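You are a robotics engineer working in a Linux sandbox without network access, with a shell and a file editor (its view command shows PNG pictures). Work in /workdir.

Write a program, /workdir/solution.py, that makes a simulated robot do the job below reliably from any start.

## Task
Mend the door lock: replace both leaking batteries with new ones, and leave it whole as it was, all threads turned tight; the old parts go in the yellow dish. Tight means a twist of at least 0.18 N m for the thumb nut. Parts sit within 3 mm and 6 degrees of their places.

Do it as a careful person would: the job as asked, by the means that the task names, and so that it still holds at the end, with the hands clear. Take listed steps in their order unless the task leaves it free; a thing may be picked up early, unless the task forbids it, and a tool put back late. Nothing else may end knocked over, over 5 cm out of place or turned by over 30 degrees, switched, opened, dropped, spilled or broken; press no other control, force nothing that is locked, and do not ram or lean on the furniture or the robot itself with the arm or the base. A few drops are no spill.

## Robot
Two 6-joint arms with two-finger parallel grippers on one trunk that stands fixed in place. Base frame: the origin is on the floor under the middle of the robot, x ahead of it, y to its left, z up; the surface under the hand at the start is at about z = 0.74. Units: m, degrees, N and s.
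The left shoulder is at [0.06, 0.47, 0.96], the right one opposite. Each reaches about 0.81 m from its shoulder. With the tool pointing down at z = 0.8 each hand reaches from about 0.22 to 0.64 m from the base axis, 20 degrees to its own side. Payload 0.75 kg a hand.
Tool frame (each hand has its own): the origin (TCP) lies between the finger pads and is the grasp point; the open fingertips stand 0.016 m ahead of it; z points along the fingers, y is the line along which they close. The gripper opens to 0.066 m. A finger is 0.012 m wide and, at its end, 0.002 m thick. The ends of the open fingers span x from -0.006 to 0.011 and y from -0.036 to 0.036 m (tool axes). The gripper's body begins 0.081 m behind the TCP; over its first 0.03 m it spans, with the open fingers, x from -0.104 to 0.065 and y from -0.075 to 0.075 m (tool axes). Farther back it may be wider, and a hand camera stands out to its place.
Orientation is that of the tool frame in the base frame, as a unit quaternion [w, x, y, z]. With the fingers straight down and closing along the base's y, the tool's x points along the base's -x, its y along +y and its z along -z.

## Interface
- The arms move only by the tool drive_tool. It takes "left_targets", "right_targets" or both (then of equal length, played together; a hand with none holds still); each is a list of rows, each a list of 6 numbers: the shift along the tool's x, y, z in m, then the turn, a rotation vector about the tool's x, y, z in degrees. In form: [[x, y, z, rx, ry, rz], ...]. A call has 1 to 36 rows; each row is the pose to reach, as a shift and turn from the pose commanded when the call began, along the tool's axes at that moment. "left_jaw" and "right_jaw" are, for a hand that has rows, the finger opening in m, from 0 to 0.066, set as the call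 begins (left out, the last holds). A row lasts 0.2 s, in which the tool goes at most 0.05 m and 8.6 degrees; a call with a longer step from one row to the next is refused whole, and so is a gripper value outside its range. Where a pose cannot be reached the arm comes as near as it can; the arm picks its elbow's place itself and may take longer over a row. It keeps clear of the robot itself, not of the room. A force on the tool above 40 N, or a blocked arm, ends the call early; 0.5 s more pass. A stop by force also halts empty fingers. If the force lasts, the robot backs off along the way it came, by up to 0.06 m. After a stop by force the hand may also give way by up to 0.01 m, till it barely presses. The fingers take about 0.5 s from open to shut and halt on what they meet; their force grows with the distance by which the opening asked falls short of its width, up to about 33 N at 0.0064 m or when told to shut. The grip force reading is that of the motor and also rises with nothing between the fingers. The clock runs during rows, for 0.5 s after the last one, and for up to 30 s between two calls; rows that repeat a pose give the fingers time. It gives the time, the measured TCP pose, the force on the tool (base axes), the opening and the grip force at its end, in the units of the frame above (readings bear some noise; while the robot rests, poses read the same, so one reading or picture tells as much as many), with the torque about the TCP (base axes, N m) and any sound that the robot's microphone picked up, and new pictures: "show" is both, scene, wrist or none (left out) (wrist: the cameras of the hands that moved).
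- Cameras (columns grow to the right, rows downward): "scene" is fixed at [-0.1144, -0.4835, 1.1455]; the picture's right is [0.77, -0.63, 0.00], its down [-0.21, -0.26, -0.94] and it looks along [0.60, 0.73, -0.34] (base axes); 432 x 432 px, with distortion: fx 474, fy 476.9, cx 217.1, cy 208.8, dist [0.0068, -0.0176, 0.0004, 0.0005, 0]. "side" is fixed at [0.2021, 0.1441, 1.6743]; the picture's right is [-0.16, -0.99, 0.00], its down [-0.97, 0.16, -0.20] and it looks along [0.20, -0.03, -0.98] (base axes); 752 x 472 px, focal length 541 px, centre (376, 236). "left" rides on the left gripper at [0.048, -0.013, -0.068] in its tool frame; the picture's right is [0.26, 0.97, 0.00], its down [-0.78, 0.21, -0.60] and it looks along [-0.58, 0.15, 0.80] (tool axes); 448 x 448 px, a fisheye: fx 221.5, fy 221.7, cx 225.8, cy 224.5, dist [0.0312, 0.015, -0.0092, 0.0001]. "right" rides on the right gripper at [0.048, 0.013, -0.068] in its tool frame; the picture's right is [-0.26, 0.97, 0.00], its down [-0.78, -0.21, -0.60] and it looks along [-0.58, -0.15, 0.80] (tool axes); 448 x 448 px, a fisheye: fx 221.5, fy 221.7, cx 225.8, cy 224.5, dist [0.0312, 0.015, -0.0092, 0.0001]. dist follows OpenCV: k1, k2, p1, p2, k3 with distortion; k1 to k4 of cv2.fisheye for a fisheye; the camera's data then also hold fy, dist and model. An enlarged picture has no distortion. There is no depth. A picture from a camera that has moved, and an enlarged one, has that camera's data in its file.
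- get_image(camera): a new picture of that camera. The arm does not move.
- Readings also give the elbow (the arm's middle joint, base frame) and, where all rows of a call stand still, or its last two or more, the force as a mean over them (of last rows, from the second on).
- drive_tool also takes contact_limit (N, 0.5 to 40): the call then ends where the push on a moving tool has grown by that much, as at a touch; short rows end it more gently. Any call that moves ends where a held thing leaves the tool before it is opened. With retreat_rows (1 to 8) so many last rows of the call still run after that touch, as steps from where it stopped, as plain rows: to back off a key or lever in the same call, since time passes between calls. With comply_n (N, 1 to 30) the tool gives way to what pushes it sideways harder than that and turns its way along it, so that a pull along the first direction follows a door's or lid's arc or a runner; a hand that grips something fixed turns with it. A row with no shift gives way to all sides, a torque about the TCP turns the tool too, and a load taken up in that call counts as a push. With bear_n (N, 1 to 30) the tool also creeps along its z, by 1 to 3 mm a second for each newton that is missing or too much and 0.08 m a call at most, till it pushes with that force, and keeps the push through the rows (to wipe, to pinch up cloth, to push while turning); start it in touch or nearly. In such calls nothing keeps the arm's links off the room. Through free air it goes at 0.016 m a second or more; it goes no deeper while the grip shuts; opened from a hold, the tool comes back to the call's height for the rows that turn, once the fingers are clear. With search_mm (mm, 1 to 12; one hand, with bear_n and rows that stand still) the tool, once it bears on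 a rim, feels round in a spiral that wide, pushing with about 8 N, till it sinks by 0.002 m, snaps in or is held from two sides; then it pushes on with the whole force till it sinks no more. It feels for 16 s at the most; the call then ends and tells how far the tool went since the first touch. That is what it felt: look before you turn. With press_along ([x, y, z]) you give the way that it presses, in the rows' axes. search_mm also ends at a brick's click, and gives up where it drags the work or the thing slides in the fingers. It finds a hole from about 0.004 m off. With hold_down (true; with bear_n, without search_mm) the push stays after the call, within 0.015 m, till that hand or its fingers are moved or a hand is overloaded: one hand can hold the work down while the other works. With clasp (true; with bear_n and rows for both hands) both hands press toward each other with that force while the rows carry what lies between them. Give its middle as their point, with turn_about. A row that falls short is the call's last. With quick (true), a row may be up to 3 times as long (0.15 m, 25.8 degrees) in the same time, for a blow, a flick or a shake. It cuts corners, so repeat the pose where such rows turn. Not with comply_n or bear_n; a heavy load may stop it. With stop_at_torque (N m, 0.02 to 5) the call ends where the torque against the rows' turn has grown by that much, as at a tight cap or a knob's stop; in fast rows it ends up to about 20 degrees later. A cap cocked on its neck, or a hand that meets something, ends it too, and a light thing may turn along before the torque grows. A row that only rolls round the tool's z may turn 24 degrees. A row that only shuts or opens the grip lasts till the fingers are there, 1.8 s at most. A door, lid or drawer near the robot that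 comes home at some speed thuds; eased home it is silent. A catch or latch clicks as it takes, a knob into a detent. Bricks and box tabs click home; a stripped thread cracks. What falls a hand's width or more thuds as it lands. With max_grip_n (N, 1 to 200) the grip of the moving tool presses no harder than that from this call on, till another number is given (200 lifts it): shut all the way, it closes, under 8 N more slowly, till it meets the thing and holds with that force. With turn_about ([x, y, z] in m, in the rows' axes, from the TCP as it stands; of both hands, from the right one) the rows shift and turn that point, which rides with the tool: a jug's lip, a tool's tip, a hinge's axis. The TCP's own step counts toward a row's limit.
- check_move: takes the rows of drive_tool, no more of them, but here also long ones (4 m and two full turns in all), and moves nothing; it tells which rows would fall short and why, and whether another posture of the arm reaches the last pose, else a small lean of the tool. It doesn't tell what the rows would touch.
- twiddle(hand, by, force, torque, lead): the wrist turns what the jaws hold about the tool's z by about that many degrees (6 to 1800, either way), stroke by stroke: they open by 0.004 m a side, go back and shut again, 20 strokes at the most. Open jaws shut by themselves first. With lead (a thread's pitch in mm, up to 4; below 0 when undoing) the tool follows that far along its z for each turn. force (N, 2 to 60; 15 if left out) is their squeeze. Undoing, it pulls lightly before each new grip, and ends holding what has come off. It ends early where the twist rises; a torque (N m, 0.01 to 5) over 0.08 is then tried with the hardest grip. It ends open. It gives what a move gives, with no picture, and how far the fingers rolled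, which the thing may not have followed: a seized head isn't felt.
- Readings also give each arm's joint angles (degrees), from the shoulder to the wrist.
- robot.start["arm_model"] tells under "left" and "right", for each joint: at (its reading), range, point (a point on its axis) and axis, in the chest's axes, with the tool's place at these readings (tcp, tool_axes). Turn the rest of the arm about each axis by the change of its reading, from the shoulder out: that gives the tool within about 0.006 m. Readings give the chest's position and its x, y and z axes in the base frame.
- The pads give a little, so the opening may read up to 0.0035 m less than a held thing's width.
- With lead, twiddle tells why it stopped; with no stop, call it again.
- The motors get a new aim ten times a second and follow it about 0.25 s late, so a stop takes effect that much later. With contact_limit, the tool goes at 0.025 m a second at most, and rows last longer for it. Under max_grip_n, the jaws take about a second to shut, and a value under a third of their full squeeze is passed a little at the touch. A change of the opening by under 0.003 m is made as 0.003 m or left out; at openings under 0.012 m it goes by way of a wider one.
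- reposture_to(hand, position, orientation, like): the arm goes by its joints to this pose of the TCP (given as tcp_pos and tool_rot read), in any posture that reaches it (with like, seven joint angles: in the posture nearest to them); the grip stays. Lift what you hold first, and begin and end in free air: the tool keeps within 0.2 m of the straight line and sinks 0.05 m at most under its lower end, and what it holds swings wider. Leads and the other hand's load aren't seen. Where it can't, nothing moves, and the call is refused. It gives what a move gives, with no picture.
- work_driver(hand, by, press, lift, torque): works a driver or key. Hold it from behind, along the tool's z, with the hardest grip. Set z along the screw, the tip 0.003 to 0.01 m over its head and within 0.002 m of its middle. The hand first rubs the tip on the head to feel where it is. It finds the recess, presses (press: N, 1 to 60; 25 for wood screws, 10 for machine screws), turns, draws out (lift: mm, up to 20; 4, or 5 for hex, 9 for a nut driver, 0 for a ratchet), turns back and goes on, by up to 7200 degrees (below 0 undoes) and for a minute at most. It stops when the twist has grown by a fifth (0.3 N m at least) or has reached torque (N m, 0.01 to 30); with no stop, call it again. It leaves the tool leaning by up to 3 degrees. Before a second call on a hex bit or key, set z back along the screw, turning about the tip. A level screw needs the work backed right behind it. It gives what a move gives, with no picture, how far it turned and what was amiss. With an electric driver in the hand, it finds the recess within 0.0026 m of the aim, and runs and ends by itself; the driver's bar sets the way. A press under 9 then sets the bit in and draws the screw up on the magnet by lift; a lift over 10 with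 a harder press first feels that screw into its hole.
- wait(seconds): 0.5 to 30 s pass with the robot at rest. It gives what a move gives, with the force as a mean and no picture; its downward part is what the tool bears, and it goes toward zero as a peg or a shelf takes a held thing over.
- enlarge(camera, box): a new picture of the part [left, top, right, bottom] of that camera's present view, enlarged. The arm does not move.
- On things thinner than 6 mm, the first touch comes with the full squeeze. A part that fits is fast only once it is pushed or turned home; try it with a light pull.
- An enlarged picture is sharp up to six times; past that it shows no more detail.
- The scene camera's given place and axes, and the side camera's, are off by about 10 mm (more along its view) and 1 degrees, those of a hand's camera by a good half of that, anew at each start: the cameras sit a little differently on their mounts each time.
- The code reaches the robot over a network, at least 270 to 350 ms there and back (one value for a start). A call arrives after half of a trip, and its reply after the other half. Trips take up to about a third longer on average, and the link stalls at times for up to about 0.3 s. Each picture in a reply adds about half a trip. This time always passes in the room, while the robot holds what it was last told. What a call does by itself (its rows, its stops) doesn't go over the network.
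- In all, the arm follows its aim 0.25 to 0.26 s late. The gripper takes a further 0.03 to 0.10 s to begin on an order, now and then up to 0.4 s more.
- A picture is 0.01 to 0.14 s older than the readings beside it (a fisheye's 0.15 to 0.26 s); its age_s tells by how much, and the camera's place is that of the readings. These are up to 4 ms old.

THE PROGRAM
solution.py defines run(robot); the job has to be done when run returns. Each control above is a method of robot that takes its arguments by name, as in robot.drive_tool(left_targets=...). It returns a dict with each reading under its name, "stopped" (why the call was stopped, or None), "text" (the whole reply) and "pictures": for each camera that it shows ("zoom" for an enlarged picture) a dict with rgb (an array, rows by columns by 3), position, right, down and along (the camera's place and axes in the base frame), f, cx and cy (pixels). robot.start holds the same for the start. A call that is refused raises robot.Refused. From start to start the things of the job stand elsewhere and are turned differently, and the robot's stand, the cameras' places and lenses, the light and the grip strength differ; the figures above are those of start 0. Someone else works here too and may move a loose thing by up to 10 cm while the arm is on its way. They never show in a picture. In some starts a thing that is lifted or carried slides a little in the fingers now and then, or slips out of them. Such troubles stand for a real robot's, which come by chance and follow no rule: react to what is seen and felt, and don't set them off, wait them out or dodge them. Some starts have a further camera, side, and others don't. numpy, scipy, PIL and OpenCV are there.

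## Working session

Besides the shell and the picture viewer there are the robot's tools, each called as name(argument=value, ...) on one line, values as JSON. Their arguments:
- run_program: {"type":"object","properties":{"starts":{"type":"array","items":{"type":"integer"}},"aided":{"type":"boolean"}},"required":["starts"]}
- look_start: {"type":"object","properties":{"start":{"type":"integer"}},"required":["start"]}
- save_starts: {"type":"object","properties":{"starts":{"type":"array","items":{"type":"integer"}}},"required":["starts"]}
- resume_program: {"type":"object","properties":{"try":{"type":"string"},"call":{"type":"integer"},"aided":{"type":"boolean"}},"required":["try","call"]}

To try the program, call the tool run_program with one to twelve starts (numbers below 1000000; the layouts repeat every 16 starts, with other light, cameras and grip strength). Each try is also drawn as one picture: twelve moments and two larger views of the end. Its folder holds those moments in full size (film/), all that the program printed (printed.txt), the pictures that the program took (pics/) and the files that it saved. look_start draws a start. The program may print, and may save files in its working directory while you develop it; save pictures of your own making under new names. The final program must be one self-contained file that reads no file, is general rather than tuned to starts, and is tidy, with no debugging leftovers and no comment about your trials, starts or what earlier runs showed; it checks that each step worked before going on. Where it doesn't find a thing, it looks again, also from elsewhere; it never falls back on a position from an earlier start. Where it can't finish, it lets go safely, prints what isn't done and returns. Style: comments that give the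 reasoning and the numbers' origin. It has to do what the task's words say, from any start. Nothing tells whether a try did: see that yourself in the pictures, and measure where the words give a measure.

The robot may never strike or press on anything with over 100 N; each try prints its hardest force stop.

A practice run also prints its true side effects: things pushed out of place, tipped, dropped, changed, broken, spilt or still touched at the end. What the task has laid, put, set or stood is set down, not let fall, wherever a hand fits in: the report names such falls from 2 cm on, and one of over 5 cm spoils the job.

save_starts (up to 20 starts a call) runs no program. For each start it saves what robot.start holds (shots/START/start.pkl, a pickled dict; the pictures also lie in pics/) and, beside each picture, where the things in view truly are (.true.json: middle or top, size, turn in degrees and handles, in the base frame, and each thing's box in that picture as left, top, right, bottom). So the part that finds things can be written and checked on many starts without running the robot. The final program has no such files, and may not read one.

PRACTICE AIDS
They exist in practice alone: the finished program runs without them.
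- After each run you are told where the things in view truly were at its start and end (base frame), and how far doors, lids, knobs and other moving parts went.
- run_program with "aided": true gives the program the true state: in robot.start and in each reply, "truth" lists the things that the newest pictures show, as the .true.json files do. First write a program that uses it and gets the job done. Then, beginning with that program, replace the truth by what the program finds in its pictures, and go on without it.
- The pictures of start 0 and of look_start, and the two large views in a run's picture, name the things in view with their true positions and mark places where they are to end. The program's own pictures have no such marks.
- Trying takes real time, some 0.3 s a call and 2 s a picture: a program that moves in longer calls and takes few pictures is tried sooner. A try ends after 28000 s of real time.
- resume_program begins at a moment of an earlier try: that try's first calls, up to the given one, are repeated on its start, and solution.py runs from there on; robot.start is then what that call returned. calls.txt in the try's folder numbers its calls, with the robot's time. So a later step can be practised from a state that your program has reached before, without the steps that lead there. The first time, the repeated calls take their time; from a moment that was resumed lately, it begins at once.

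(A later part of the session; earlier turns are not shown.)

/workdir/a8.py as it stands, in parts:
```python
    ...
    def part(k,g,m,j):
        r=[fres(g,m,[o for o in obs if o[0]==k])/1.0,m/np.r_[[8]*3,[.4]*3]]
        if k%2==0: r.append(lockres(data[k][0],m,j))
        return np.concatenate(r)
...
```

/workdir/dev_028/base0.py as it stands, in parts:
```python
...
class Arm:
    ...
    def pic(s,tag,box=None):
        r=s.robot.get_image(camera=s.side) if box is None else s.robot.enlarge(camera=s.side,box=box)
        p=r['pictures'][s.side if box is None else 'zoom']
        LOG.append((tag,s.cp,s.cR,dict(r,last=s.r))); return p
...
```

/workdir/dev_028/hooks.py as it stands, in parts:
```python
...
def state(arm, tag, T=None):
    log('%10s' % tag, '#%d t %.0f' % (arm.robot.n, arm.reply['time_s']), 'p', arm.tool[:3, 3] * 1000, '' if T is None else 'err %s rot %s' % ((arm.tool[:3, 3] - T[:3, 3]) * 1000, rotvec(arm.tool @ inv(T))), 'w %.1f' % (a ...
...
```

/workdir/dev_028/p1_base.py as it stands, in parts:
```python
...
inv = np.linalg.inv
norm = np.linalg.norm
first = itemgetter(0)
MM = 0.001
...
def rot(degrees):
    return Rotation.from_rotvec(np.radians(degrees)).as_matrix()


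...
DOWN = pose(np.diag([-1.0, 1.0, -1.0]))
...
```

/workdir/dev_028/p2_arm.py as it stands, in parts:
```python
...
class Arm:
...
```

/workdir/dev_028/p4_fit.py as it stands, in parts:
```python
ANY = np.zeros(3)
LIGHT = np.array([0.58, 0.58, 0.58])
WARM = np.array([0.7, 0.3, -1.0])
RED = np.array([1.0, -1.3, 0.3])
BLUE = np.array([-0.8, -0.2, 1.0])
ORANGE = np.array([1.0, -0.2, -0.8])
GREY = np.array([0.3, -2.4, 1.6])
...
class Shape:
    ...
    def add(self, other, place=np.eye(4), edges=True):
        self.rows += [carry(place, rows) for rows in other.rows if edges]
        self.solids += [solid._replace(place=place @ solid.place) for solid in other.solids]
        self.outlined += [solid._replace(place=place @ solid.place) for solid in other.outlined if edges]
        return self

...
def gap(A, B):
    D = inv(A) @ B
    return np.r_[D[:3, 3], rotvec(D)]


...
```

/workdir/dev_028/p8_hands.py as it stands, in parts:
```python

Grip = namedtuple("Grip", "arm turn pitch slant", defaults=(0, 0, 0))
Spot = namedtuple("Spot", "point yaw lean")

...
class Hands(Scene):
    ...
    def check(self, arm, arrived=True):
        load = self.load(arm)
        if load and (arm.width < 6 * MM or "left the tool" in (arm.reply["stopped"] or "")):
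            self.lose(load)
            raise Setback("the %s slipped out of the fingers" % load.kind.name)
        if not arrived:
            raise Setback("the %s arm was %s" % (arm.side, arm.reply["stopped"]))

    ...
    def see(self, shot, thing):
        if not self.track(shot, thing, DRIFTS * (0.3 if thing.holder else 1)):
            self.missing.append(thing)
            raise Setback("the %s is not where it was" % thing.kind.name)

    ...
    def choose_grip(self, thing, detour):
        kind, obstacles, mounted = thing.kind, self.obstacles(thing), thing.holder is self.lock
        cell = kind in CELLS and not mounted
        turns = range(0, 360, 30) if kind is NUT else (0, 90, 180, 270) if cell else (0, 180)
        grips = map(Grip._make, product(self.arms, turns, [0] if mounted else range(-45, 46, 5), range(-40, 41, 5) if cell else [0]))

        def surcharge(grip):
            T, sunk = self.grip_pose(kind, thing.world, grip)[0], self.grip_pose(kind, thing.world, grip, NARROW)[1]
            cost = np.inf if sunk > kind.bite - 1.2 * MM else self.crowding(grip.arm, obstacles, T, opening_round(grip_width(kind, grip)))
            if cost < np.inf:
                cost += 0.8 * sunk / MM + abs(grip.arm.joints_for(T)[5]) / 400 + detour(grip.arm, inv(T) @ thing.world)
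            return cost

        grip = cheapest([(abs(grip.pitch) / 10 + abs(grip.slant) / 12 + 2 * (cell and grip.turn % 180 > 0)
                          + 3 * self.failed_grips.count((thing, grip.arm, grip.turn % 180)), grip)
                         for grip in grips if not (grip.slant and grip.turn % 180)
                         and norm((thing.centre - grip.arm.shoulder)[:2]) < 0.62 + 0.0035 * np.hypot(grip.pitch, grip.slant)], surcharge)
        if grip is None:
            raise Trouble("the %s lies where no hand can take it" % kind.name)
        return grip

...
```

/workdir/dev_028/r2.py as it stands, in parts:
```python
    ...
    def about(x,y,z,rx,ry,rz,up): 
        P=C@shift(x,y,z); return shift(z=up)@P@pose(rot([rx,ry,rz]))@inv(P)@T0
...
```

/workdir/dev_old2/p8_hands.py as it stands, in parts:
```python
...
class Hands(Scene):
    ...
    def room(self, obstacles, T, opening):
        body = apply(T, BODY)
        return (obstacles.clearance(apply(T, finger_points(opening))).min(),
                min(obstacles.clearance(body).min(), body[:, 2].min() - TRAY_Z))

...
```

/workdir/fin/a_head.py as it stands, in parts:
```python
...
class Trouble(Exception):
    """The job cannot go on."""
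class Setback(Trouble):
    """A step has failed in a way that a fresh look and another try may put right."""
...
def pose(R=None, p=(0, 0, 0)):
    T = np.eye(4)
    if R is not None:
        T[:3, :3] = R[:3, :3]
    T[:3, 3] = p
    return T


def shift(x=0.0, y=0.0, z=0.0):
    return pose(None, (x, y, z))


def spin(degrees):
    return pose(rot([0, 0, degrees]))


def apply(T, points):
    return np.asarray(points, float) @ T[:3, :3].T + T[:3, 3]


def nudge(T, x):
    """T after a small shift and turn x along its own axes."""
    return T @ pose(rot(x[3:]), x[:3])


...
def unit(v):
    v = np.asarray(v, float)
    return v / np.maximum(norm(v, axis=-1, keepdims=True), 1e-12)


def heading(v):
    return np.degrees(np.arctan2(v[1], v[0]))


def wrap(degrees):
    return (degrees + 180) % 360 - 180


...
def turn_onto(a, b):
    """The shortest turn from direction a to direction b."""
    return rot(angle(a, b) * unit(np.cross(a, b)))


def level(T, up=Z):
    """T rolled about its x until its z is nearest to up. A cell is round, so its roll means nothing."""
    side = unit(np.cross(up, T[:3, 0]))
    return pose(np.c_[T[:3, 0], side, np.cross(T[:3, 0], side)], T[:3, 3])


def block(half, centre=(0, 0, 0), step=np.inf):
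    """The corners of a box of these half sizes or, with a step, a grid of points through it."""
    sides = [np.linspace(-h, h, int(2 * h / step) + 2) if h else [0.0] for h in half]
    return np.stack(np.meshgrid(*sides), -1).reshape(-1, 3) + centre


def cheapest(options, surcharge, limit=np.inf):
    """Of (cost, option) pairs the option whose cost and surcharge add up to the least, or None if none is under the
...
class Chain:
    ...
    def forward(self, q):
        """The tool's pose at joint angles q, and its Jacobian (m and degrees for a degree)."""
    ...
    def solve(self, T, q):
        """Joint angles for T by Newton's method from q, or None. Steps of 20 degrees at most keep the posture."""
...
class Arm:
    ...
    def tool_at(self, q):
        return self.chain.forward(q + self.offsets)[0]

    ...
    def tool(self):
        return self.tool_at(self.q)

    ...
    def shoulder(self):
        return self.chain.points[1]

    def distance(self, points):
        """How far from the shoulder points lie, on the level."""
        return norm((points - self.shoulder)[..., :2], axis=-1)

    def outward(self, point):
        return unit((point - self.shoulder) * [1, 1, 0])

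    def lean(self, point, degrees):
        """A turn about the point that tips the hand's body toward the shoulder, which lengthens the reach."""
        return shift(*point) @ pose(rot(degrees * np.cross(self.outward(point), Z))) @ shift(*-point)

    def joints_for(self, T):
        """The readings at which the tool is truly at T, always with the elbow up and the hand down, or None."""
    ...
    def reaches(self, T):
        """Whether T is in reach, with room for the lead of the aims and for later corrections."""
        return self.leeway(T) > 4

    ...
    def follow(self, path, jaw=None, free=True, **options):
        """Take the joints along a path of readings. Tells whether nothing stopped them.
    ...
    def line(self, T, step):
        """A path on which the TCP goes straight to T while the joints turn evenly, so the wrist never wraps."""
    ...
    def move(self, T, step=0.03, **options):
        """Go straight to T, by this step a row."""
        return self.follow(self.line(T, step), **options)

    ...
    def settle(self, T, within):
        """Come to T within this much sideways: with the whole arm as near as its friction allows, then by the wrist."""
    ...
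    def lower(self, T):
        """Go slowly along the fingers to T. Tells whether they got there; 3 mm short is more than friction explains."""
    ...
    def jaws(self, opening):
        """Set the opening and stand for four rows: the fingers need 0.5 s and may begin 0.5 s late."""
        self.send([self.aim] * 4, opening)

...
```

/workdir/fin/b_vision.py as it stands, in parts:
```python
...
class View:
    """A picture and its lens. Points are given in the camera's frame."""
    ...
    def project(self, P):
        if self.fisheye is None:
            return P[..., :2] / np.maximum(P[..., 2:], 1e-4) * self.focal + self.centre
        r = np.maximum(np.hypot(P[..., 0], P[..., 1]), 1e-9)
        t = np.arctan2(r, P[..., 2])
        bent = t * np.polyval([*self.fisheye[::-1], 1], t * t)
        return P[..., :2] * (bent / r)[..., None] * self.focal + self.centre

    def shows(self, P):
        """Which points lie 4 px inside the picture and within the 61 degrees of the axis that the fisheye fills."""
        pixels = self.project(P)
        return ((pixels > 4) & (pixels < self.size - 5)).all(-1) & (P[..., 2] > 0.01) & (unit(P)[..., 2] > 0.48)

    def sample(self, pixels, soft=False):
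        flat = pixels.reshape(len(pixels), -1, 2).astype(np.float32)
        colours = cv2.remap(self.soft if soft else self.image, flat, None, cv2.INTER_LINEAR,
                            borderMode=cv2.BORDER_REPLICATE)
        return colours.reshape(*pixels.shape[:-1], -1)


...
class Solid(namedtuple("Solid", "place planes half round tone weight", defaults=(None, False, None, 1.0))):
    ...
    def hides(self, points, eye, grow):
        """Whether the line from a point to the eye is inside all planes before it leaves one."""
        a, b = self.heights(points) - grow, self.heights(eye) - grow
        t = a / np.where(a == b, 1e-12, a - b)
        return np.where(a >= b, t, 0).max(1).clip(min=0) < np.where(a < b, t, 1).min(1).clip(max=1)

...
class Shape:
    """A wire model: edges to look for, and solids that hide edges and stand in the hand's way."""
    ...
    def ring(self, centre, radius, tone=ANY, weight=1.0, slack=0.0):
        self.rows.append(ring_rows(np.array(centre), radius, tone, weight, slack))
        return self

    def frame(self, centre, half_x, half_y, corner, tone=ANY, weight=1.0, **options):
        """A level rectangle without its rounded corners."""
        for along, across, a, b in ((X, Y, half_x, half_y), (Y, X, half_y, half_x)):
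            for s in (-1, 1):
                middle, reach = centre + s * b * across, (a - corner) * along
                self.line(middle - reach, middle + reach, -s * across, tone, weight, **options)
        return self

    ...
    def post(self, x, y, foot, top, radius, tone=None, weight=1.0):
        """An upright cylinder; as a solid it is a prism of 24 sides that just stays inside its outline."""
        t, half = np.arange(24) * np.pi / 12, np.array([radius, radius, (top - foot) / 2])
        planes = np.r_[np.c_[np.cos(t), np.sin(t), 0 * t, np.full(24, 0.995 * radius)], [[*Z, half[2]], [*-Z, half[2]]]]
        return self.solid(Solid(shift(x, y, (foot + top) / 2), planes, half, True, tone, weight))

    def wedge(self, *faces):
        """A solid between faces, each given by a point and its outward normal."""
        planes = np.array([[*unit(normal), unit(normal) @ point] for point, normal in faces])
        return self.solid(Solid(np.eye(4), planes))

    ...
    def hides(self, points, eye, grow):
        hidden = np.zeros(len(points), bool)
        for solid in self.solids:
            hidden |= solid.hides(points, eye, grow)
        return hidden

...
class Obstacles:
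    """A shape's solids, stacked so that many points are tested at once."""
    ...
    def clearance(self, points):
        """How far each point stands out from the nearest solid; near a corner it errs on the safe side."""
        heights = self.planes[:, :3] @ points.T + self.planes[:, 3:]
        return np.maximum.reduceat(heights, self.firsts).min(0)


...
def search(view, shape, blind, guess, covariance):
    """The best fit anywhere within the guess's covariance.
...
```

```bash
cd /workdir/fin && cat > c_things.py <<'E'
# ---------------------------------------------------------------------------------------------------------------------
# The hand and the things of the job
# ---------------------------------------------------------------------------------------------------------------------

TIP = 0.016     # the fingertips stand this far ahead of the TCP
PAD = 3.2 * MM  # the middle of a finger's pad along the tool's x; at the tip it spans from -1.75 to 8.1 mm

# The bench's top, the floors of the tray on it and of the dish in the tray, and the top of the lock's plate.
BENCH_Z, TRAY_Z, DISH_Z, PLATE_Z = 0.74, 0.746, 0.75, 0.762

# The lock's frame lies on its plate under the middle of the cover, with x along the plate away from the door lever
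# and y toward the plus marks. The two studs rise from pillars, and the two cells lie along y between them.
STUD_X, BAY_X = 0.05, 0.019
PILLAR_TOP, STUD_TOP, COVER_TOP, CELL_SEAT = 0.021, 0.043, 0.034, 0.011
PLATE_CENTRE, PLATE_HALF = np.array([-0.057, 0, -0.008]), np.array([0.135, 0.034, 0.008])
CELL_RADIUS, NUT_RADIUS = 8.22 * MM, 12.6 * MM


def fingers(width):
    """Both fingers in the tool frame. For each mm back from its tip a finger grows by 0.139 mm toward -x, 0.211 mm
    toward +x and 0.406 mm outward."""
    shape = Shape()
    for s in (-1, 1):
        front, back = np.array([8.13 * MM, s * width / 2, TIP]), np.array([-1.75 * MM, s * width / 2, TIP])
        outer = front + [0.23 * MM, s * 1.28 * MM, 0]
        shape.line(front, back, s * Y, -LIGHT, step=0.6 * MM)
        shape.line(back, back + 0.016 * np.array([-0.139, 0, -1]), X + s * Y, -LIGHT, step=1 * MM)
        shape.line(outer, outer + 0.022 * np.array([0.211, s * 0.406, -1]), -X - s * Y, -LIGHT, step=1 * MM)
        shape.wedge((front, Z), (front, -s * Y), (back, [-1, 0, 0.139]), (outer, [1, 0, 0.211]),
                    (outer, [0, s, 0.406]), (-0.08 * Z, -Z))
    return shape


def finger_points(width):
    """Points on the same wedges, to test for room. From 30 mm above the tips on, where the fingers are no plain
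    wedges and the hand's tilt counts for more, they stand ever farther out."""
    d, u, v, s = np.meshgrid(np.r_[0:30:2.5, 30:71:8] * MM, np.linspace(0, 1, 5), (0, 0.5, 1), (-1, 1))
    spare = 0.25 * (d - 0.03).clip(0)
    points = np.stack([-1.75 * MM - 0.139 * d - spare + u * (10.15 * MM + 0.35 * d + 2 * spare),
                       s * (width / 2 + v * (1.3 * MM + 0.406 * d + spare)), TIP - d], -1)
    return points[(u % 1 == 0) | (v % 1 == 0)]


# The undersides of the gripper's body and of its camera in the tool frame, and the robot's own stand.
BODY = np.vstack([block((0.0845, 0.075, 0), (-0.0195, 0, -0.081), 0.018),
                  block((0.017, 0.03, 0), (0.048, 0, -0.06), 0.018)])
STAND = Shape().box((0, 0, 0.415), (0.17, 0.8, 0.415))


def lock_shape():
    """The lock without its loose parts. The plate's edge has a 2 mm chamfer; its line runs along the middle of it."""
    shape = Shape().frame(-0.057 * X - 1.1 * MM * Z, 0.136, 0.035, 0.013, LIGHT, 0.7, step=3 * MM, slack=1 * MM)
    shape.box(PLATE_CENTRE, PLATE_HALF)
    shape.post(-0.15, 0, 0, 0.048, 0.014).box((-0.15, 0.048, 0.042), (0.011, 0.056, 0.006))  # the door lever
    for s in (-1, 1):
        plus = np.array([s * 32.5, 20.5, 0]) * MM  # the red mark beside a bay
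        for along in (X, -X, Y, -Y):
            for across in (np.cross(along, Z), np.cross(Z, along)):
                shape.line(plus + (1.6 * along + across) * MM, plus + (4.5 * along + across) * MM, -across, RED)
        shape.post(s * STUD_X, 0, 0, PILLAR_TOP, 5.9 * MM, -LIGHT)
        shape.post(s * STUD_X, 0, PILLAR_TOP, STUD_TOP - 1.5 * MM, 2.5 * MM, ANY)
        shape.ring((s * STUD_X, 0, STUD_TOP), 1.45 * MM)  # the stud's tapered tip
        shape.box((s * BAY_X, 0, 1.2 * MM), (6.4 * MM, 0.017, 1.2 * MM), -LIGHT)  # the bay's bed
        for end in (-1, 1):
            shape.box((s * BAY_X, end * 0.0192, 0.009), (0.006, 0.002, 0.009))  # its contacts
            for side in (-1, 1):
                clip = s * BAY_X + side * 10.4 * MM, end * 0.012, 6.5 * MM
                shape.box(clip, (1.3 * MM, 2.8 * MM, 6.5 * MM), -LIGHT)
    return shape


def cell_shape(sleeve):
    """A cell along x, with the red band of its plus end toward +x. A stained sleeve (ANY) may be as warm in colour
    as the band, so there the outline runs the whole length and the band's border is an edge of its own."""
    stained, band, end = not sleeve.any(), 7.4 * MM, 14.6 * MM
    upright = Shape().post(0, 0, -16.2 * MM, end if stained else band, CELL_RADIUS, sleeve, 2)
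    upright.post(0, 0, band, end, CELL_RADIUS, RED, 2)
    if stained:
        upright.ring(band * Z, CELL_RADIUS, RED, 2).rows[-1][:, INWARD] = Z
    return Shape().add(upright, pose(rot([0, 90, 0])))


def nut_shape():
    """The top's rim, with slack for its flutes, and the hole."""
    shape = Shape().post(0, 0, -7 * MM, 6.3 * MM, NUT_RADIUS)
    return shape.ring(6.4 * MM * Z, NUT_RADIUS, WARM, 1.5, 0.35 * MM).ring(6.6 * MM * Z, 3 * MM, -WARM, 1, 0.25 * MM)


def cover_shape():
    """Black on a dark tray shows its outline poorly, so the two holes weigh more."""
    shape = Shape().frame(0.017 * Z, 0.066, 0.029, 1.5 * MM).box((0, 0, 0), (0.066, 0.029, 0.017))
    for s in (1, -1):
        shape.ring((s * STUD_X, 0, 0.017), 3.5 * MM, -LIGHT, 3.5)
    return shape


def strap_shape():
    shape = Shape().box((0, 0, 0), (0.058, 0.008, 4.5 * MM), ORANGE)
    for s in (1, -1):
        shape.ring((s * STUD_X, 0, 4.5 * MM), 3.6 * MM, -LIGHT, 0.5)
    return shape


def rest_shape():
    """The white rest that fresh cells may lie on: a foot, and a block round its cradles."""
    shape = Shape().box(-4.5 * MM * Z, (0.04, 0.024, 3 * MM), LIGHT)
    return shape.box(3 * MM * Z, (0.033, 0.015, 4.5 * MM))


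def leaflet_shape():
    """The leaflet leans back from its foot along x at the far side of the tray; all behind it is kept out of."""
    return Shape().wedge((0 * Z, [0, -1, 0.73]), (0.215 * X, X), (-0.215 * X, -X), (0.2 * Y, Y), (0 * Z, -Z))


# half: the half sizes, the last one being the origin's height when the thing lies on a floor
# yaws: the range of headings that look different from above
# face, patches: the height over the origin, and the rectangles, of the colours that it is found by
# bite: how far below its middle the fingertips go in a grip
# crisp: the part of its edges that stands out at best
Kind = namedtuple("Kind", "name shape half yaws face patches bite crisp", defaults=(None,) * 5 + (1.0,))
Patch = namedtuple("Patch", "colour x y half_x half_y")

LOCK = Kind("lock", lock_shape(), (0.07, 0.034, PLATE_Z - TRAY_Z), (0, 180), 0.048,
            [Patch("yellow", x, 0, 0.011, 0.011) for x in (-STUD_X, STUD_X)])
NUT = Kind("thumb nut", nut_shape(), (NUT_RADIUS, NUT_RADIUS, 0.007), (0, 1), 0.003,
           [Patch("yellow", 0, 0, 0.012, 0.012)], 5 * MM)
COVER = Kind("cover", cover_shape(), (0.066, 0.029, 0.017), (0, 180), 0.005,
             [Patch("dark", 0, 0, 0.068, 0.031)], 2 * MM, 0.75)
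STRAP = Kind("strap", strap_shape(), (0.058, 0.008, 4.5 * MM), (0, 180), 0.002,
             [Patch("orange", 0, 0, 0.058, 0.008)], 3.3 * MM)
FRESH = Kind("fresh cell", cell_shape(BLUE), (0.017, CELL_RADIUS, CELL_RADIUS), (0, 360), 0,
             [Patch("blue", -0.004, 0, 0.012, 0.008), Patch("red", 0.011, 0, 0.003, 0.007)], 6 * MM)
LEAKING = Kind("leaking cell", cell_shape(ANY), FRESH.half, (0, 360), 0,
               [Patch("brown", -0.004, 0, 0.012, 0.008), Patch("red", 0.011, 0, 0.003, 0.007)], 6 * MM)
REST = Kind("cell rest", rest_shape(), (0.04, 0.024, 7.5 * MM), (0, 180), -0.002, [Patch("white", 0, 0, 0.04, 0.024)])
LEAFLET = Kind("leaflet", leaflet_shape(), (0.21, 0, 0), (-120, -60), 0, [Patch("white", 0, 0.01, 0.21, 0.01)])
CELLS = FRESH, LEAKING


def basin_kind(name, half, wall, tone, colour, face):
    return Kind(name, Shape().basin(half, wall, tone), half, (0, 180), face, [Patch(colour, 0, 0, *half[:2])])


DISH = basin_kind("yellow dish", (0.06, 0.045, 0.0125), 3 * MM, WARM, "yellow", 0.005)
TRAY = basin_kind("tray", (0.29, 0.15, 0.007), 6 * MM, GREY, "not green", 0.007)
TUB = basin_kind("green tub", (0.06, 0.04, 0.01), 3 * MM, -LIGHT, "deep green", 0.005)


def hull(kind):
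    """Points on the outside of a loose part."""
    turns = range(0, 360, 30)
    if kind in CELLS:
        return np.vstack([block((0.016, 0, 0), CELL_RADIUS * Z, 0.012) @ rot([a, 0, 0]).T for a in turns])
    if kind is NUT:
        return np.vstack([block((0, 0, kind.half[2]), NUT_RADIUS * X) @ rot([0, 0, a]).T for a in turns])
    return block(kind.half, step=0.012)


# ---------------------------------------------------------------------------------------------------------------------
# Finding things by their colours
# ---------------------------------------------------------------------------------------------------------------------

BENCH_LOW, BENCH_HIGH = np.array([0.17, -0.46]), np.array([0.72, 0.60])  # all of the bench that the arms reach


def colour_mask(rgb, seen, colour):
    """Hues go by ratios of the channels, so the light's strength drops out, with limits wide enough for a colour
    cast. White and dark go by the brightness of the pale green bench in the same picture."""
    r, g, b = np.moveaxis(rgb + 5.0, -1, 0)
    light = r + g + b
    green = (g * g > 1.16 * r * b) & (r < 1.15 * g)
    bench = np.median(light[green & seen]) if (green & seen).any() else light.max()
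    grey = ~green & (b > 0.7 * r) & (b < 1.3 * r)
    return {"blue": (b > 1.6 * r) & (b > 1.2 * g),
            "red": (r > 1.65 * g) & (b > 0.65 * g),
            "orange": (r > 1.55 * g) & (b < 0.65 * g),
            "yellow": (r > 1.1 * g) & (r < 1.6 * g) & (b < 0.55 * g),
            "brown": (r > 1.1 * g) & (r < 1.65 * g) & (b > 0.42 * g) & (b < 0.85 * g),
            "deep green": (g > 1.25 * r) & (g > 1.25 * b),
            "not green": ~green,
            "white": grey & (light > bench),
            "dark": grey & (light < 0.47 * bench)}[colour]


def colour_search(shots, kind, floor, least):
    """The places where a thing of this kind may lie on a floor of this height, the likeliest first.

    The pictures are laid onto the level of its coloured face, where its patches have their true sizes. A patch scores
    the part of it that has its colour, less the part of a border round it that has it too."""
    size = min(min(p.half_x, p.half_y) for p in kind.patches)
    step, border = np.clip(size / 8, 2 * MM, 4 * MM), np.clip(size / 4, 5 * MM, 0.02)
    xs, ys = (np.arange(a, b, step) for a, b in zip(BENCH_LOW, BENCH_HIGH))
    points = np.stack(np.broadcast_arrays(xs[:, None], ys, floor + kind.half[2] + kind.face), -1)
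    looks = [shot.colours(points) for shot in shots]
    times = sum(seen for _, seen in looks)
    maps = {p.colour: np.dstack([sum(colour_mask(rgb, seen, p.colour) & seen for rgb, seen in looks) / times.clip(1),
                                 times.clip(0, 1)]).astype(np.float32) for p in kind.patches}
    lead = kind.patches[0]
    anchors = points[cv2.blur(maps[lead.colour][..., 0], (5, 5)) > 0.3]  # where the first patch's middle may be
    anchors = anchors[np.random.default_rng(0).permutation(len(anchors))[:3000]]
    if not len(anchors):
        return []

    def share(turn, colour, x, y, half_x, half_y, least_seen):
        u, v = np.meshgrid(*(np.linspace(-0.9, 0.9, int(np.clip(h / step, 3, 10))) * h for h in (half_x, half_y)))
        grid = apply(turn, np.c_[u.ravel() + x - lead.x, v.ravel() + y - lead.y, 0 * u.ravel()])
        cells = ((anchors[:, None, :2] + grid[:, :2] - BENCH_LOW) / step)[..., ::-1].astype(np.float32)
        hit, seen = cv2.remap(maps[colour], cells, None, cv2.INTER_LINEAR).mean(1).T
        return hit / np.maximum(seen, least_seen)

    def score(turn):
        fits = []
        for colour, x, y, a, b in kind.patches:
            sides = [(x, y - b - border, a, border / 2), (x, y + b + border, a, border / 2),
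                     (x - a - border, y, border / 2, b), (x + a + border, y, border / 2, b)]
            # The leaflet's patch is the strip along its foot, which has a border only in front.
            spill = np.array([share(turn, colour, *side, 0.3) for side in sides[:1 if kind is LEAFLET else 4]])
            fits.append(share(turn, colour, x, y, a, b, 0.7) - (spill.max(0) + spill.mean(0)) / 2)
        return (np.min(fits, axis=0) + np.mean(fits, axis=0)) / 2

    # From one heading to the next, the thing's ends move by less than the border.
    turns = [spin(yaw) for yaw in np.arange(*kind.yaws, np.degrees(border / max(kind.half)) * 0.8)]
    scores = np.array([score(turn) for turn in turns])
    best, way, places = scores.max(0), scores.argmax(0), []
    while best.max() > least:
        i = best.argmax()
        places.append(shift(*anchors[i]) @ turns[way[i]] @ shift(-lead.x, -lead.y, -kind.face))
        best[norm(anchors - anchors[i], axis=1) < 1.6 * max(kind.half)] = 0
    return places


E
cat > d_scene.py <<'E'
# ---------------------------------------------------------------------------------------------------------------------
# What is known of the scene
# ---------------------------------------------------------------------------------------------------------------------

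def spread(xy, z, tilt, yaw):
    """The standard deviations of a place, given in mm and degrees."""
    return np.array([xy * MM, xy * MM, z * MM, tilt, tilt, yaw])


class Thing:
    """A thing, and its place (None while unknown) in the frame of its holder: an Arm, another Thing, or the base."""

    def __init__(self, kind):
        self.kind, self.place, self.holder = kind, None, None

    @property
    def known(self):
        return self.place is not None and (not isinstance(self.holder, Thing) or self.holder.known)

    @property
    def world(self):
        if isinstance(self.holder, Arm):
            return self.holder.tool @ self.place
        return self.place if self.holder is None else self.holder.world @ self.place

    @property
    def centre(self):
        return self.world[:3, 3]

    def covers(self, point):
        return self.known and (np.abs(apply(inv(self.world), point)[:2]) < self.kind.half[:2]).all()

    def extent(self, margin):
        return apply(self.world, block(np.array(self.kind.half) + margin))


class Shot:
    """A hand camera's picture with the readings that it was taken at, so that it gains from later calibration."""

    def __init__(self, arm, view):
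        self.arm, self.view, self.q, self.width = arm, view, arm.q, arm.width

    def colours(self, points):
        """The colours at points of the base frame, and which of them are well seen: not behind the fingers, and from
        over 37 degrees above the level, as at a flatter slant tall things smear over their neighbours."""
        mount = self.arm.mount
        camera = self.arm.tool_at(self.q) @ mount
        P = apply(inv(camera), points)
        hidden = fingers(self.width).hides(apply(mount, P).reshape(-1, 3), mount[:3, 3], 2 * MM).reshape(P.shape[:-1])
        steep = unit(camera[:3, 3] - points)[..., 2] > 0.6
        return self.view.sample(self.view.project(P)), self.view.shows(P) & steep & ~hidden


class Scene:
    """One Kalman filter over each arm's joint offsets and camera mount (12 numbers) and each thing's place (6).

    The fixed cameras are left out: they are a centimetre off, and not always both there."""

    def __init__(self, robot):
        self.robot = robot
        self.arms = Arm(robot, "left"), Arm(robot, "right")
        self.slots, self.P, self.last_look = {}, np.zeros((0, 0)), {}
        self.missing = []  # things that have to be looked for before the work goes on
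        for arm in self.arms:
            # The hands lie 2 to 6 degrees but only millimetres off, which puts most of it in the wrist. A hand's
            # camera sits a good half of 10 mm and of 1 degree off.
            self.reset(arm, np.r_[1.0, 1.0, 1.0, 2.5, 2.5, 2.5, spread(6, 6, 0.5, 0.5)])

    @property
    def things(self):
        return [key for key in self.slots if isinstance(key, Thing) and key.known]

    def reset(self, key, doubt):
        """Forget all about an arm or a thing but its value, which has this doubt."""
        if key not in self.slots:
            self.slots[key] = len(self.P) + np.arange(len(doubt))
            self.P = block_diag(self.P, np.eye(len(doubt)))
        self.P[self.slots[key]] = self.P[:, self.slots[key]] = 0
        self.loosen(key, doubt)

    def loosen(self, key, doubt):
        """Add doubt; that of a thing is given along its holder's axes."""
        i, root = self.slots[key][:len(doubt)], np.diag(doubt)
        if isinstance(key, Thing):
            root = np.kron(np.eye(2), key.place[:3, :3].T) @ root
        self.P[np.ix_(i, i)] += root @ root.T

    def put(self, thing, place, doubt, holder=None):
        thing.place, thing.holder = place, holder
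        self.reset(thing, doubt)

    @staticmethod
    def relative(arm, thing, x):
        """The thing's place in the camera's frame, after changes x of joint offsets, mount and place."""
        base = np.eye(4) if thing.holder is arm else inv(arm.tool_at(arm.q + x[:6])) @ thing.world @ inv(thing.place)
        return inv(nudge(arm.mount, x[6:12])) @ base @ nudge(thing.place, x[12:])

    def shapes(self, arm, thing):
        """The thing's shape with the parts on it, and in the camera's frame all else that may hide it. Of the parts,
        only the nuts lend their edges, as only they are centred by their studs."""
        own, others = Shape().add(thing.kind.shape), Shape()
        if thing.kind.name != "fingers":
            others.add(fingers(arm.width), inv(arm.mount), False)
        for other in self.things:
            if other.holder is thing:
                own.add(other.kind.shape, other.place, other.kind is NUT and other not in self.missing)
            elif other is not thing:
                others.add(other.kind.shape, inv(arm.camera) @ other.world, False)
        return own, others

    def match(self, shot, thing):
        """Fit the thing within what the filter expects. Gives the fit, its surprise, the surprise's expected
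        covariance, and the gain that turns a surprise into changes of the state."""
        arm = shot.arm
        guess = self.relative(arm, thing, np.zeros(18))
        H = np.array([gap(guess, self.relative(arm, thing, 1e-5 * e)) / 1e-5 for e in np.eye(18)]).T
        i = np.r_[self.slots[arm], self.slots[thing]]
        # What no state explains: the readings' rounding, which does not enter for a thing in the hand.
        scatter = spread(0.03, 0.03, 0.03, 0.03) if thing.holder is arm else spread(0.15, 0.3, 0.15, 0.07)
        S = H @ self.P[np.ix_(i, i)] @ H.T + np.diag(scatter ** 2)
        found = search(shot.view, *self.shapes(arm, thing), guess, S)
        found = found._replace(share=found.share / thing.kind.crisp)
        return found, gap(guess, found.place), S, self.P[:, i] @ H.T @ inv(S)

    def measure(self, shot, thing, least=0.5):
        """Take in a fit of the thing, if it has this share and lies within eight deviations. Tells whether it did."""
        found, surprise, S, gain = self.match(shot, thing)
        if found.share < least or surprise @ np.linalg.solve(S, surprise) > 60:
            return False
        # The fit has already weighed the picture against S, so its surprise is taken over whole.
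        x = gain @ surprise
        self.P -= gain @ (S - inv(inv(S) + found.information)) @ gain.T
        self.P = (self.P + self.P.T) / 2
        for key, i in self.slots.items():
            if isinstance(key, Arm):
                key.offsets, key.mount = key.offsets + x[i[:6]], nudge(key.mount, x[i[6:]])
            elif key.place is not None:
                key.place = nudge(key.place, x[i])
        return True

    def track(self, shot, thing, doubts, least=0.5):
        """Measure a thing that may have moved, with the smallest of these doubts that finds it."""
        known = self.P.copy()
        for doubt in doubts:
            self.loosen(thing, doubt)
            if self.measure(shot, thing, least):
                return True
        self.P = known
        return False

    def probe(self, shot, thing, doubt):
        """The fit and its surprise under more doubt, without taking them in: the way to check a step."""
        known = self.P.copy()
        self.loosen(thing, doubt)
        found, surprise, *_ = self.match(shot, thing)
        self.P = known
        return found, surprise

    def identify(self, shot, thing, places, doubt, holder=None, least=0.5):
        """Put the thing at the one of these places where it fits best; if it fits at none, it is unknown."""
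        def share(place):
            self.put(thing, place, doubt, holder)
            return self.match(shot, thing)[0].share

        self.put(thing, max(places, key=share) if len(places) > 1 else places[0], doubt, holder)
        if not self.measure(shot, thing, least):
            thing.place = None
        return thing.place is not None

    def picture(self, arm, points=None):
        """A picture from the arm's camera, enlarged round these points if any are given."""
        # The arm's errors change with its posture, so they grow doubtful with the way since the last look.
        moved = norm(arm.q[:3] - self.last_look.get(arm, arm.q)[:3])
        self.loosen(arm, np.array([1, 1, 1, 3, 3, 3]) * (0.005 + 0.002 * moved))
        self.last_look[arm] = arm.q
        if points is None:
            return Shot(arm, View(self.robot.get_image(camera=arm.side)["pictures"][arm.side]))
        lens = View(self.robot.start["pictures"][arm.side])
        pixels = lens.project(apply(inv(arm.camera), points))
        # A box of under 80 px would be enlarged past the sharp six times, and one of over 270 px gains too little.
        half = np.clip(np.ptp(pixels, axis=0).max() / 2, 40, 135)
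        middle = np.clip((pixels.min(0) + pixels.max(0)) / 2, half, lens.size - 1 - half)
        box = [int(v) for v in np.r_[middle - half, middle + half]]
        return Shot(arm, View(self.robot.enlarge(camera=arm.side, box=box)["pictures"]["zoom"]))

    def find_mount(self, arm):
        """Place the camera against the fingertips; two known openings give it the scale."""
        for opening in (0.05, 0.02):
            arm.jaws(opening)
            tips = Thing(Kind("fingers", fingers(arm.width)))
            shot = self.picture(arm, apply(arm.tool, block((0.017, opening / 2 + 0.02, 0), (PAD, 0, TIP))))
            seen = self.identify(shot, tips, [np.eye(4)], spread(0.05, 0.05, 0.05, 0.05), arm, 0.7)
            tips.place = None
            if not seen:
                return False
        return True


E
cat > e_hands.py <<'E'
# ---------------------------------------------------------------------------------------------------------------------
# Taking, carrying and setting down
# ---------------------------------------------------------------------------------------------------------------------

# A grip from above is turned about the vertical from closing across the thing, pitched about the closing line, and
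# (round a cell only) slanted about the thing's own axis. The last two reach into corners and to the far side.
Grip = namedtuple("Grip", "arm turn pitch slant", defaults=(0, 0, 0))
Spot = namedtuple("Spot", "point yaw lean")

OPEN = 0.066
HOVER = 0.045                # from this far back the camera sees a thing between the fingers, which still clear it
WIDE, NARROW = 0.011, 0.003  # how much wider than a thing the fingers go down round it, and for the last millimetres

# How a load may slide between two looks: along the pads and round the closing line, hardly across them.
SLIDE = np.array([1.2 * MM, 0.15 * MM, 1.0 * MM, 0.4, 3.0, 0.4])
# How a thing may move on its floor between two looks: left alone, nudged, or pushed.
DRIFTS = np.array([spread(0.4, 0.05, 0.03, 0.3), spread(4, 0.3, 0.2, 4), spread(12, 0.5, 0.3, 10)])


def grip_width(kind, grip):
    return 2 * kind.half[0 if grip.turn % 180 else 1]


def opening_round(width, spare=WIDE):
    return min(OPEN, width + spare)


class Hands(Scene):
    """Moves among the known things. Grips and spots are chosen by cost, where 1 is about as bad as 10 degrees of
    lean, or as a millimetre too little room at the fingertips."""

    def __init__(self, robot):
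        super().__init__(robot)
        self.lock, self.tray, self.dish = Thing(LOCK), Thing(TRAY), Thing(DISH)
        self.failed_grips = []

    def load(self, arm):
        return next((thing for thing in self.things if thing.holder is arm), None)

    def other(self, arm):
        return self.arms[arm is self.arms[0]]

    def obstacles(self, but=None):
        shape = Shape().add(STAND)
        for thing in self.things:
            if thing is not but and not isinstance(thing.holder, Arm):
                shape.add(thing.kind.shape, thing.world, False)
        return Obstacles(shape)

    def floor(self, point):
        for basin, height in ((self.dish, DISH_Z), (self.tray, TRAY_Z)):
            if basin.covers(point):
                return height
        return BENCH_Z

    @staticmethod
    def crowding(arm, obstacles, T, opening):
        """The cost of working at T. The fingertips want 3 mm of room; the body, which a few degrees of tilt move
        farther, 12 mm; and the joints 6 degrees to their limits."""
        body = apply(T, BODY)
        body = min(obstacles.clearance(body).min(), body[:, 2].min() - TRAY_Z) / MM
        leeway = arm.leeway(T) if body > 2 else 0
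        if leeway < 2 or not arm.reaches(T @ shift(z=-HOVER)):
            return np.inf
        tips = obstacles.clearance(apply(T, finger_points(opening))).min() / MM
        return max(0, 3 - tips) + 6 * (tips < 0.3) + 0.4 * max(0, 12 - body) + max(0, 6 - leeway)

    def travel(self, arm, T, jaw=None):
        """Go to T, rising over all that is in the way. A load is carried low, so that it has not far to fall."""
        load, obstacles = self.load(arm), self.obstacles()
        jaw, margin = (None, 0.012) if load else (jaw, 0.025)
        points = np.vstack([finger_points(max(arm.width, jaw or 0))[::3], BODY])
        if load:
            points = np.vstack([points, apply(load.place, hull(load.kind))])

        def lift_at(q):
            here = apply(arm.tool_at(q), points)
            for lift in np.arange(0, 0.12, 0.005):
                if min(obstacles.clearance(here + lift * Z).min(), here[:, 2].min() + lift - TRAY_Z) >= margin:
                    return lift
            return 0.12

        path = [arm.q] + arm.line(T, 0.025)
        lifts = maximum_filter1d([0.0] + [lift_at(q) for q in path[1:-1]] + [0.0], 3)  # rise early and sink late
        raised = [arm.chain.solve(shift(z=lift) @ arm.chain.forward(q)[0], q) for q, lift in zip(path, lifts)]
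        self.check(arm, arm.follow([q for q in raised if q is not None] + path[-1:], jaw))

    def stow(self, arm):
        """Bring a hand high up before its own shoulder, out of the other's way."""
        T = shift(0.30, arm.shoulder[1], 1.0) @ DOWN
        if norm(arm.tool[:3, 3] - T[:3, 3]) > 0.03:
            self.travel(arm, T)

    def lose(self, thing):
        self.put(thing, thing.world, spread(20, 20, 20, 20))
        self.missing.append(thing)

    def check(self, arm, arrived=True):
        """Make sure that the arm has arrived and still has its load; the thinnest part is 16 mm wide."""
        load = self.load(arm)
        if load and (arm.width < 6 * MM or "left the tool" in (arm.reply["stopped"] or "")):
            self.lose(load)
            raise Setback("the %s slipped out of the fingers" % load.kind.name)
        if not arrived:
            raise Setback("the %s arm was %s" % (arm.side, arm.reply["stopped"]))

    def go(self, arm, T, step=0.01):
        self.check(arm, arm.move(T, step))

    def lifts(self, arm):
        """Whether the load comes up. The soft arm gives 2.5 N for each mm that it is held back, so 14 mm pull with
        35 N at most. Friction alone may swallow such a lift, hence three tries."""
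        start = arm.tool
        for _ in range(3):
            self.go(arm, shift(z=0.014) @ start, 0.003)
            if arm.tool[2, 3] - start[2, 3] > 7 * MM:
                return True
        return False

    def see(self, shot, thing):
        if not self.track(shot, thing, DRIFTS * (0.3 if thing.holder else 1)):
            self.missing.append(thing)
            raise Setback("the %s is not where it was" % thing.kind.name)

    def see_load(self, arm):
        """Measure how the load sits in the fingers. Tells whether it was seen."""
        load = self.load(arm)
        self.check(arm)
        shot = self.picture(arm, load.extent(0.012))
        # Along the line of sight a fit is weak and errs the same way each time, so looks taken in one after another
        # would walk the load off its place. It is left where it is unless the picture objects by three deviations.
        found, surprise = self.probe(shot, load, SLIDE)
        if found.share > 0.7 and surprise @ found.information @ surprise < 9:
            return True
        seen = self.track(shot, load, (SLIDE, 4 * SLIDE), 0.55)
        if load.kind in CELLS:
            load.place = level(load.place, -Z)
        return seen

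    def grip_pose(self, kind, place, grip, spare=WIDE):
        """The tool's pose for a grip, and by how much the floor keeps its fingers from the full bite. A thing is
        taken on the middle of the pads; a nut on the tool's axis, which it is turned about."""
        centre, body = place[:3, 3], level(place) if kind in CELLS else place
        closing = body[:3, :3] @ rot([grip.slant, 0, 0]) @ rot([0, 0, grip.turn]) @ Y
        down = unit(closing[2] * closing - Z)
        T = pose(np.c_[np.cross(closing, down), closing, down] @ rot([0, grip.pitch, 0]), centre)
        T = T @ shift(0 if kind is NUT else -PAD, 0, kind.bite - TIP)
        tips = apply(T, finger_points(opening_round(grip_width(kind, grip), spare)))
        floor = min(self.floor(centre), centre[2] - kind.half[2]) - 0.7 * MM  # the tips may brush it
        short = max(0, floor - tips[:, 2].min()) / -T[2, 2]
        return T @ shift(z=-short), short

    def choose_grip(self, thing, detour):
        """The best grip of either arm. detour(arm, held) is what it costs later to hold the thing so in that hand."""
        kind, obstacles, mounted = thing.kind, self.obstacles(thing), thing.holder is self.lock
        loose_cell = kind in CELLS and not mounted
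        turns = range(0, 360, 30) if kind is NUT else (0, 90, 180, 270) if loose_cell else (0, 180)
        pitches, slants = [0] if mounted else range(-45, 46, 5), range(-40, 41, 5) if loose_cell else [0]

        def possible(grip):
            """A cell taken by its ends cannot be slanted. An upright hand reaches 0.62 m, and lean adds to it."""
            reach = 0.62 + 0.0035 * np.hypot(grip.pitch, grip.slant)
            return not (grip.slant and grip.turn % 180) and grip.arm.distance(thing.centre) < reach

        def cost(grip):
            """Plain grips come first, and one that has failed makes way for another."""
            return (abs(grip.pitch) / 10 + abs(grip.slant) / 12 + 2 * (loose_cell and grip.turn % 180 > 0)
                    + 3 * self.failed_grips.count((thing, grip.arm, grip.turn % 180)))

        def surcharge(grip):
            T, short = self.grip_pose(kind, thing.world, grip)[0], self.grip_pose(kind, thing.world, grip, NARROW)[1]
            if short > kind.bite - 1.2 * MM:  # the tips have to get past the middle, or a round thing squirts out
                return np.inf
            crowding = self.crowding(grip.arm, obstacles, T, opening_round(grip_width(kind, grip)))
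            if crowding == np.inf:
                return crowding
            wrist = abs(grip.arm.joints_for(T)[5])
            return crowding + 0.8 * short / MM + wrist / 400 + detour(grip.arm, inv(T) @ thing.world)

        grips = filter(possible, map(Grip._make, product(self.arms, turns, pitches, slants)))
        best = cheapest([(cost(grip), grip) for grip in grips], surcharge)
        if best is None:
            raise Trouble("the %s lies where no hand can take it" % kind.name)
        return best

    def fail_grip(self, thing, grip, words):
        self.failed_grips.append((thing, grip.arm, grip.turn % 180))
        raise Setback(words % thing.kind.name)

    def reach_for(self, thing, grip):
        """From the hover, line up just over the thing and bring the open fingers down round it."""
        arm, width = grip.arm, grip_width(thing.kind, grip)
        T, deeper = (self.grip_pose(thing.kind, thing.world, grip, spare)[0] for spare in (WIDE, NARROW))
        arm.move(T @ shift(z=-0.02), 0.012, jaw=opening_round(width))
        arm.settle(T @ shift(z=-0.02), 0.7 * MM)
        if not arm.lower(T):
            self.fail_grip(thing, grip, "the fingers did not get round the %s")
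        if T[2, 3] - deeper[2, 3] > 1 * MM:
            # The lower finger of a slanted hand meets the floor early; nearly shut, it lets the hand go deeper.
            arm.jaws(opening_round(width, NARROW))
            arm.lower(deeper)
        elif thing.holder is self.lock and thing.kind in CELLS:
            arm.settle(T, 0.6 * MM)  # a clipped cell cannot come to the fingers, so off centre they would drag the lock

    def shut_on(self, thing, grip):
        """Shut with the full force. The pads give, so the opening reads about a millimetre under the width."""
        grip.arm.jaws(0)
        if abs(grip.arm.width + 1 * MM - grip_width(thing.kind, grip)) > 3.5 * MM:
            self.fail_grip(thing, grip, "the fingers did not close on the %s")

    def hold(self, thing, grip):
        """Make the thing the hand's load. The pads have centred it and turned it square to themselves."""
        held = inv(grip.arm.tool) @ thing.world
        axis = held[:3, 2 if thing.kind is NUT else 0]
        square = axis * ([0, 1, 0] if thing.kind in CELLS and grip.turn % 180 else [1, 0, 1])
        held = pose(turn_onto(axis, square) @ held[:3, :3], held[:3, 3] * [1, 0, 1])
        self.put(thing, held if thing.kind is NUT else level(held, -Z), SLIDE / 2, grip.arm)

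    def withdraw(self, arm):
        """Open just enough to be clear, and go back along the fingers."""
        arm.jaws(opening_round(arm.width + 1 * MM))
        self.go(arm, arm.tool @ shift(z=-HOVER), 0.012)

    def resting_pose(self, arm, spot):
        """The tool's pose at which the load, or a finger that sticks out under it, touches the floor at the spot."""
        thing = self.load(arm)
        T = arm.lean(spot.point, spot.lean) @ shift(*spot.point) @ spin(spot.yaw) @ inv(thing.place)
        lowest = apply(T, np.vstack([apply(thing.place, hull(thing.kind)), finger_points(arm.width)]))[:, 2].min()
        return shift(z=self.floor(spot.point) - lowest) @ T

    def choose_spot(self, arm, points, costs, yaws, leans, room, taker=None, limit=np.inf):
        """The best spot for the arm's load among floor points with these costs, or None. The load needs this much
        room all round and likes twice as much; a taker is the arm that has to be able to pick it up there."""
        thing, obstacles = self.load(arm), self.obstacles()
        kind, now = thing.kind, heading(thing.world[:2, 0])
        outline = np.unique((hull(kind) * [1, 1, 0]).round(3), axis=0)
        outline = np.vstack([outline + 4 * MM * Z, outline + 0.058 * Z])  # on the floor, and level with the door lever
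        usable = (obstacles.clearance(points + 4 * MM * Z) > room + kind.half[1]) & (arm.distance(points) < 0.7)

        def surcharge(spot):
            place = shift(*spot.point) @ spin(spot.yaw)
            free = obstacles.clearance(apply(place, outline)).min()
            if free < room:
                return np.inf
            cost = self.crowding(arm, obstacles, self.resting_pose(arm, spot), opening_round(arm.width))
            if taker and cost < np.inf:
                grips = [self.grip_pose(kind, shift(z=kind.half[2]) @ place, Grip(taker, turn))[0] for turn in (0, 180)]
                opening = opening_round(2 * kind.half[1] + 6 * MM)  # a cell may roll a few millimetres
                cost += min(4, *(self.crowding(taker, obstacles, T, opening) for T in grips))
            return cost + 0.1 * max(0, 2 * room - free) / MM

        options = [(cost + abs(wrap(yaw - now)) / 180 + lean / 10, Spot(point, yaw, lean))
                   for point, cost in zip(points[usable], costs[usable]) for yaw in yaws for lean in leans]
        return cheapest(options, surcharge, limit)

    def set_down(self, arm, spot, basin=None):
        """Set the load down on the floor, let go and see where it has come to lie."""
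        thing = self.load(arm)
        self.travel(arm, shift(z=0.035 if basin else 0.02) @ self.resting_pose(arm, spot))  # the dish is 21 mm deep
        self.see_load(arm)
        if basin:
            before = basin.place
            self.see(self.picture(arm, basin.extent(0.01)), basin)
            spot = spot._replace(point=apply(basin.place @ inv(before), spot.point))
        T = self.resting_pose(arm, spot)
        self.go(arm, shift(z=0.012) @ T)
        arm.lower(shift(z=-0.5 * MM) @ T)
        self.check(arm)
        lying = shift(*thing.centre[:2], self.floor(spot.point) + thing.kind.half[2])
        self.put(thing, lying @ spin(heading(thing.world[:2, 0])), spread(2, 1, 0.5, 4))
        self.withdraw(arm)
        self.see(self.picture(arm, thing.extent(0.025)), thing)


E
```

```text
(no output)
```

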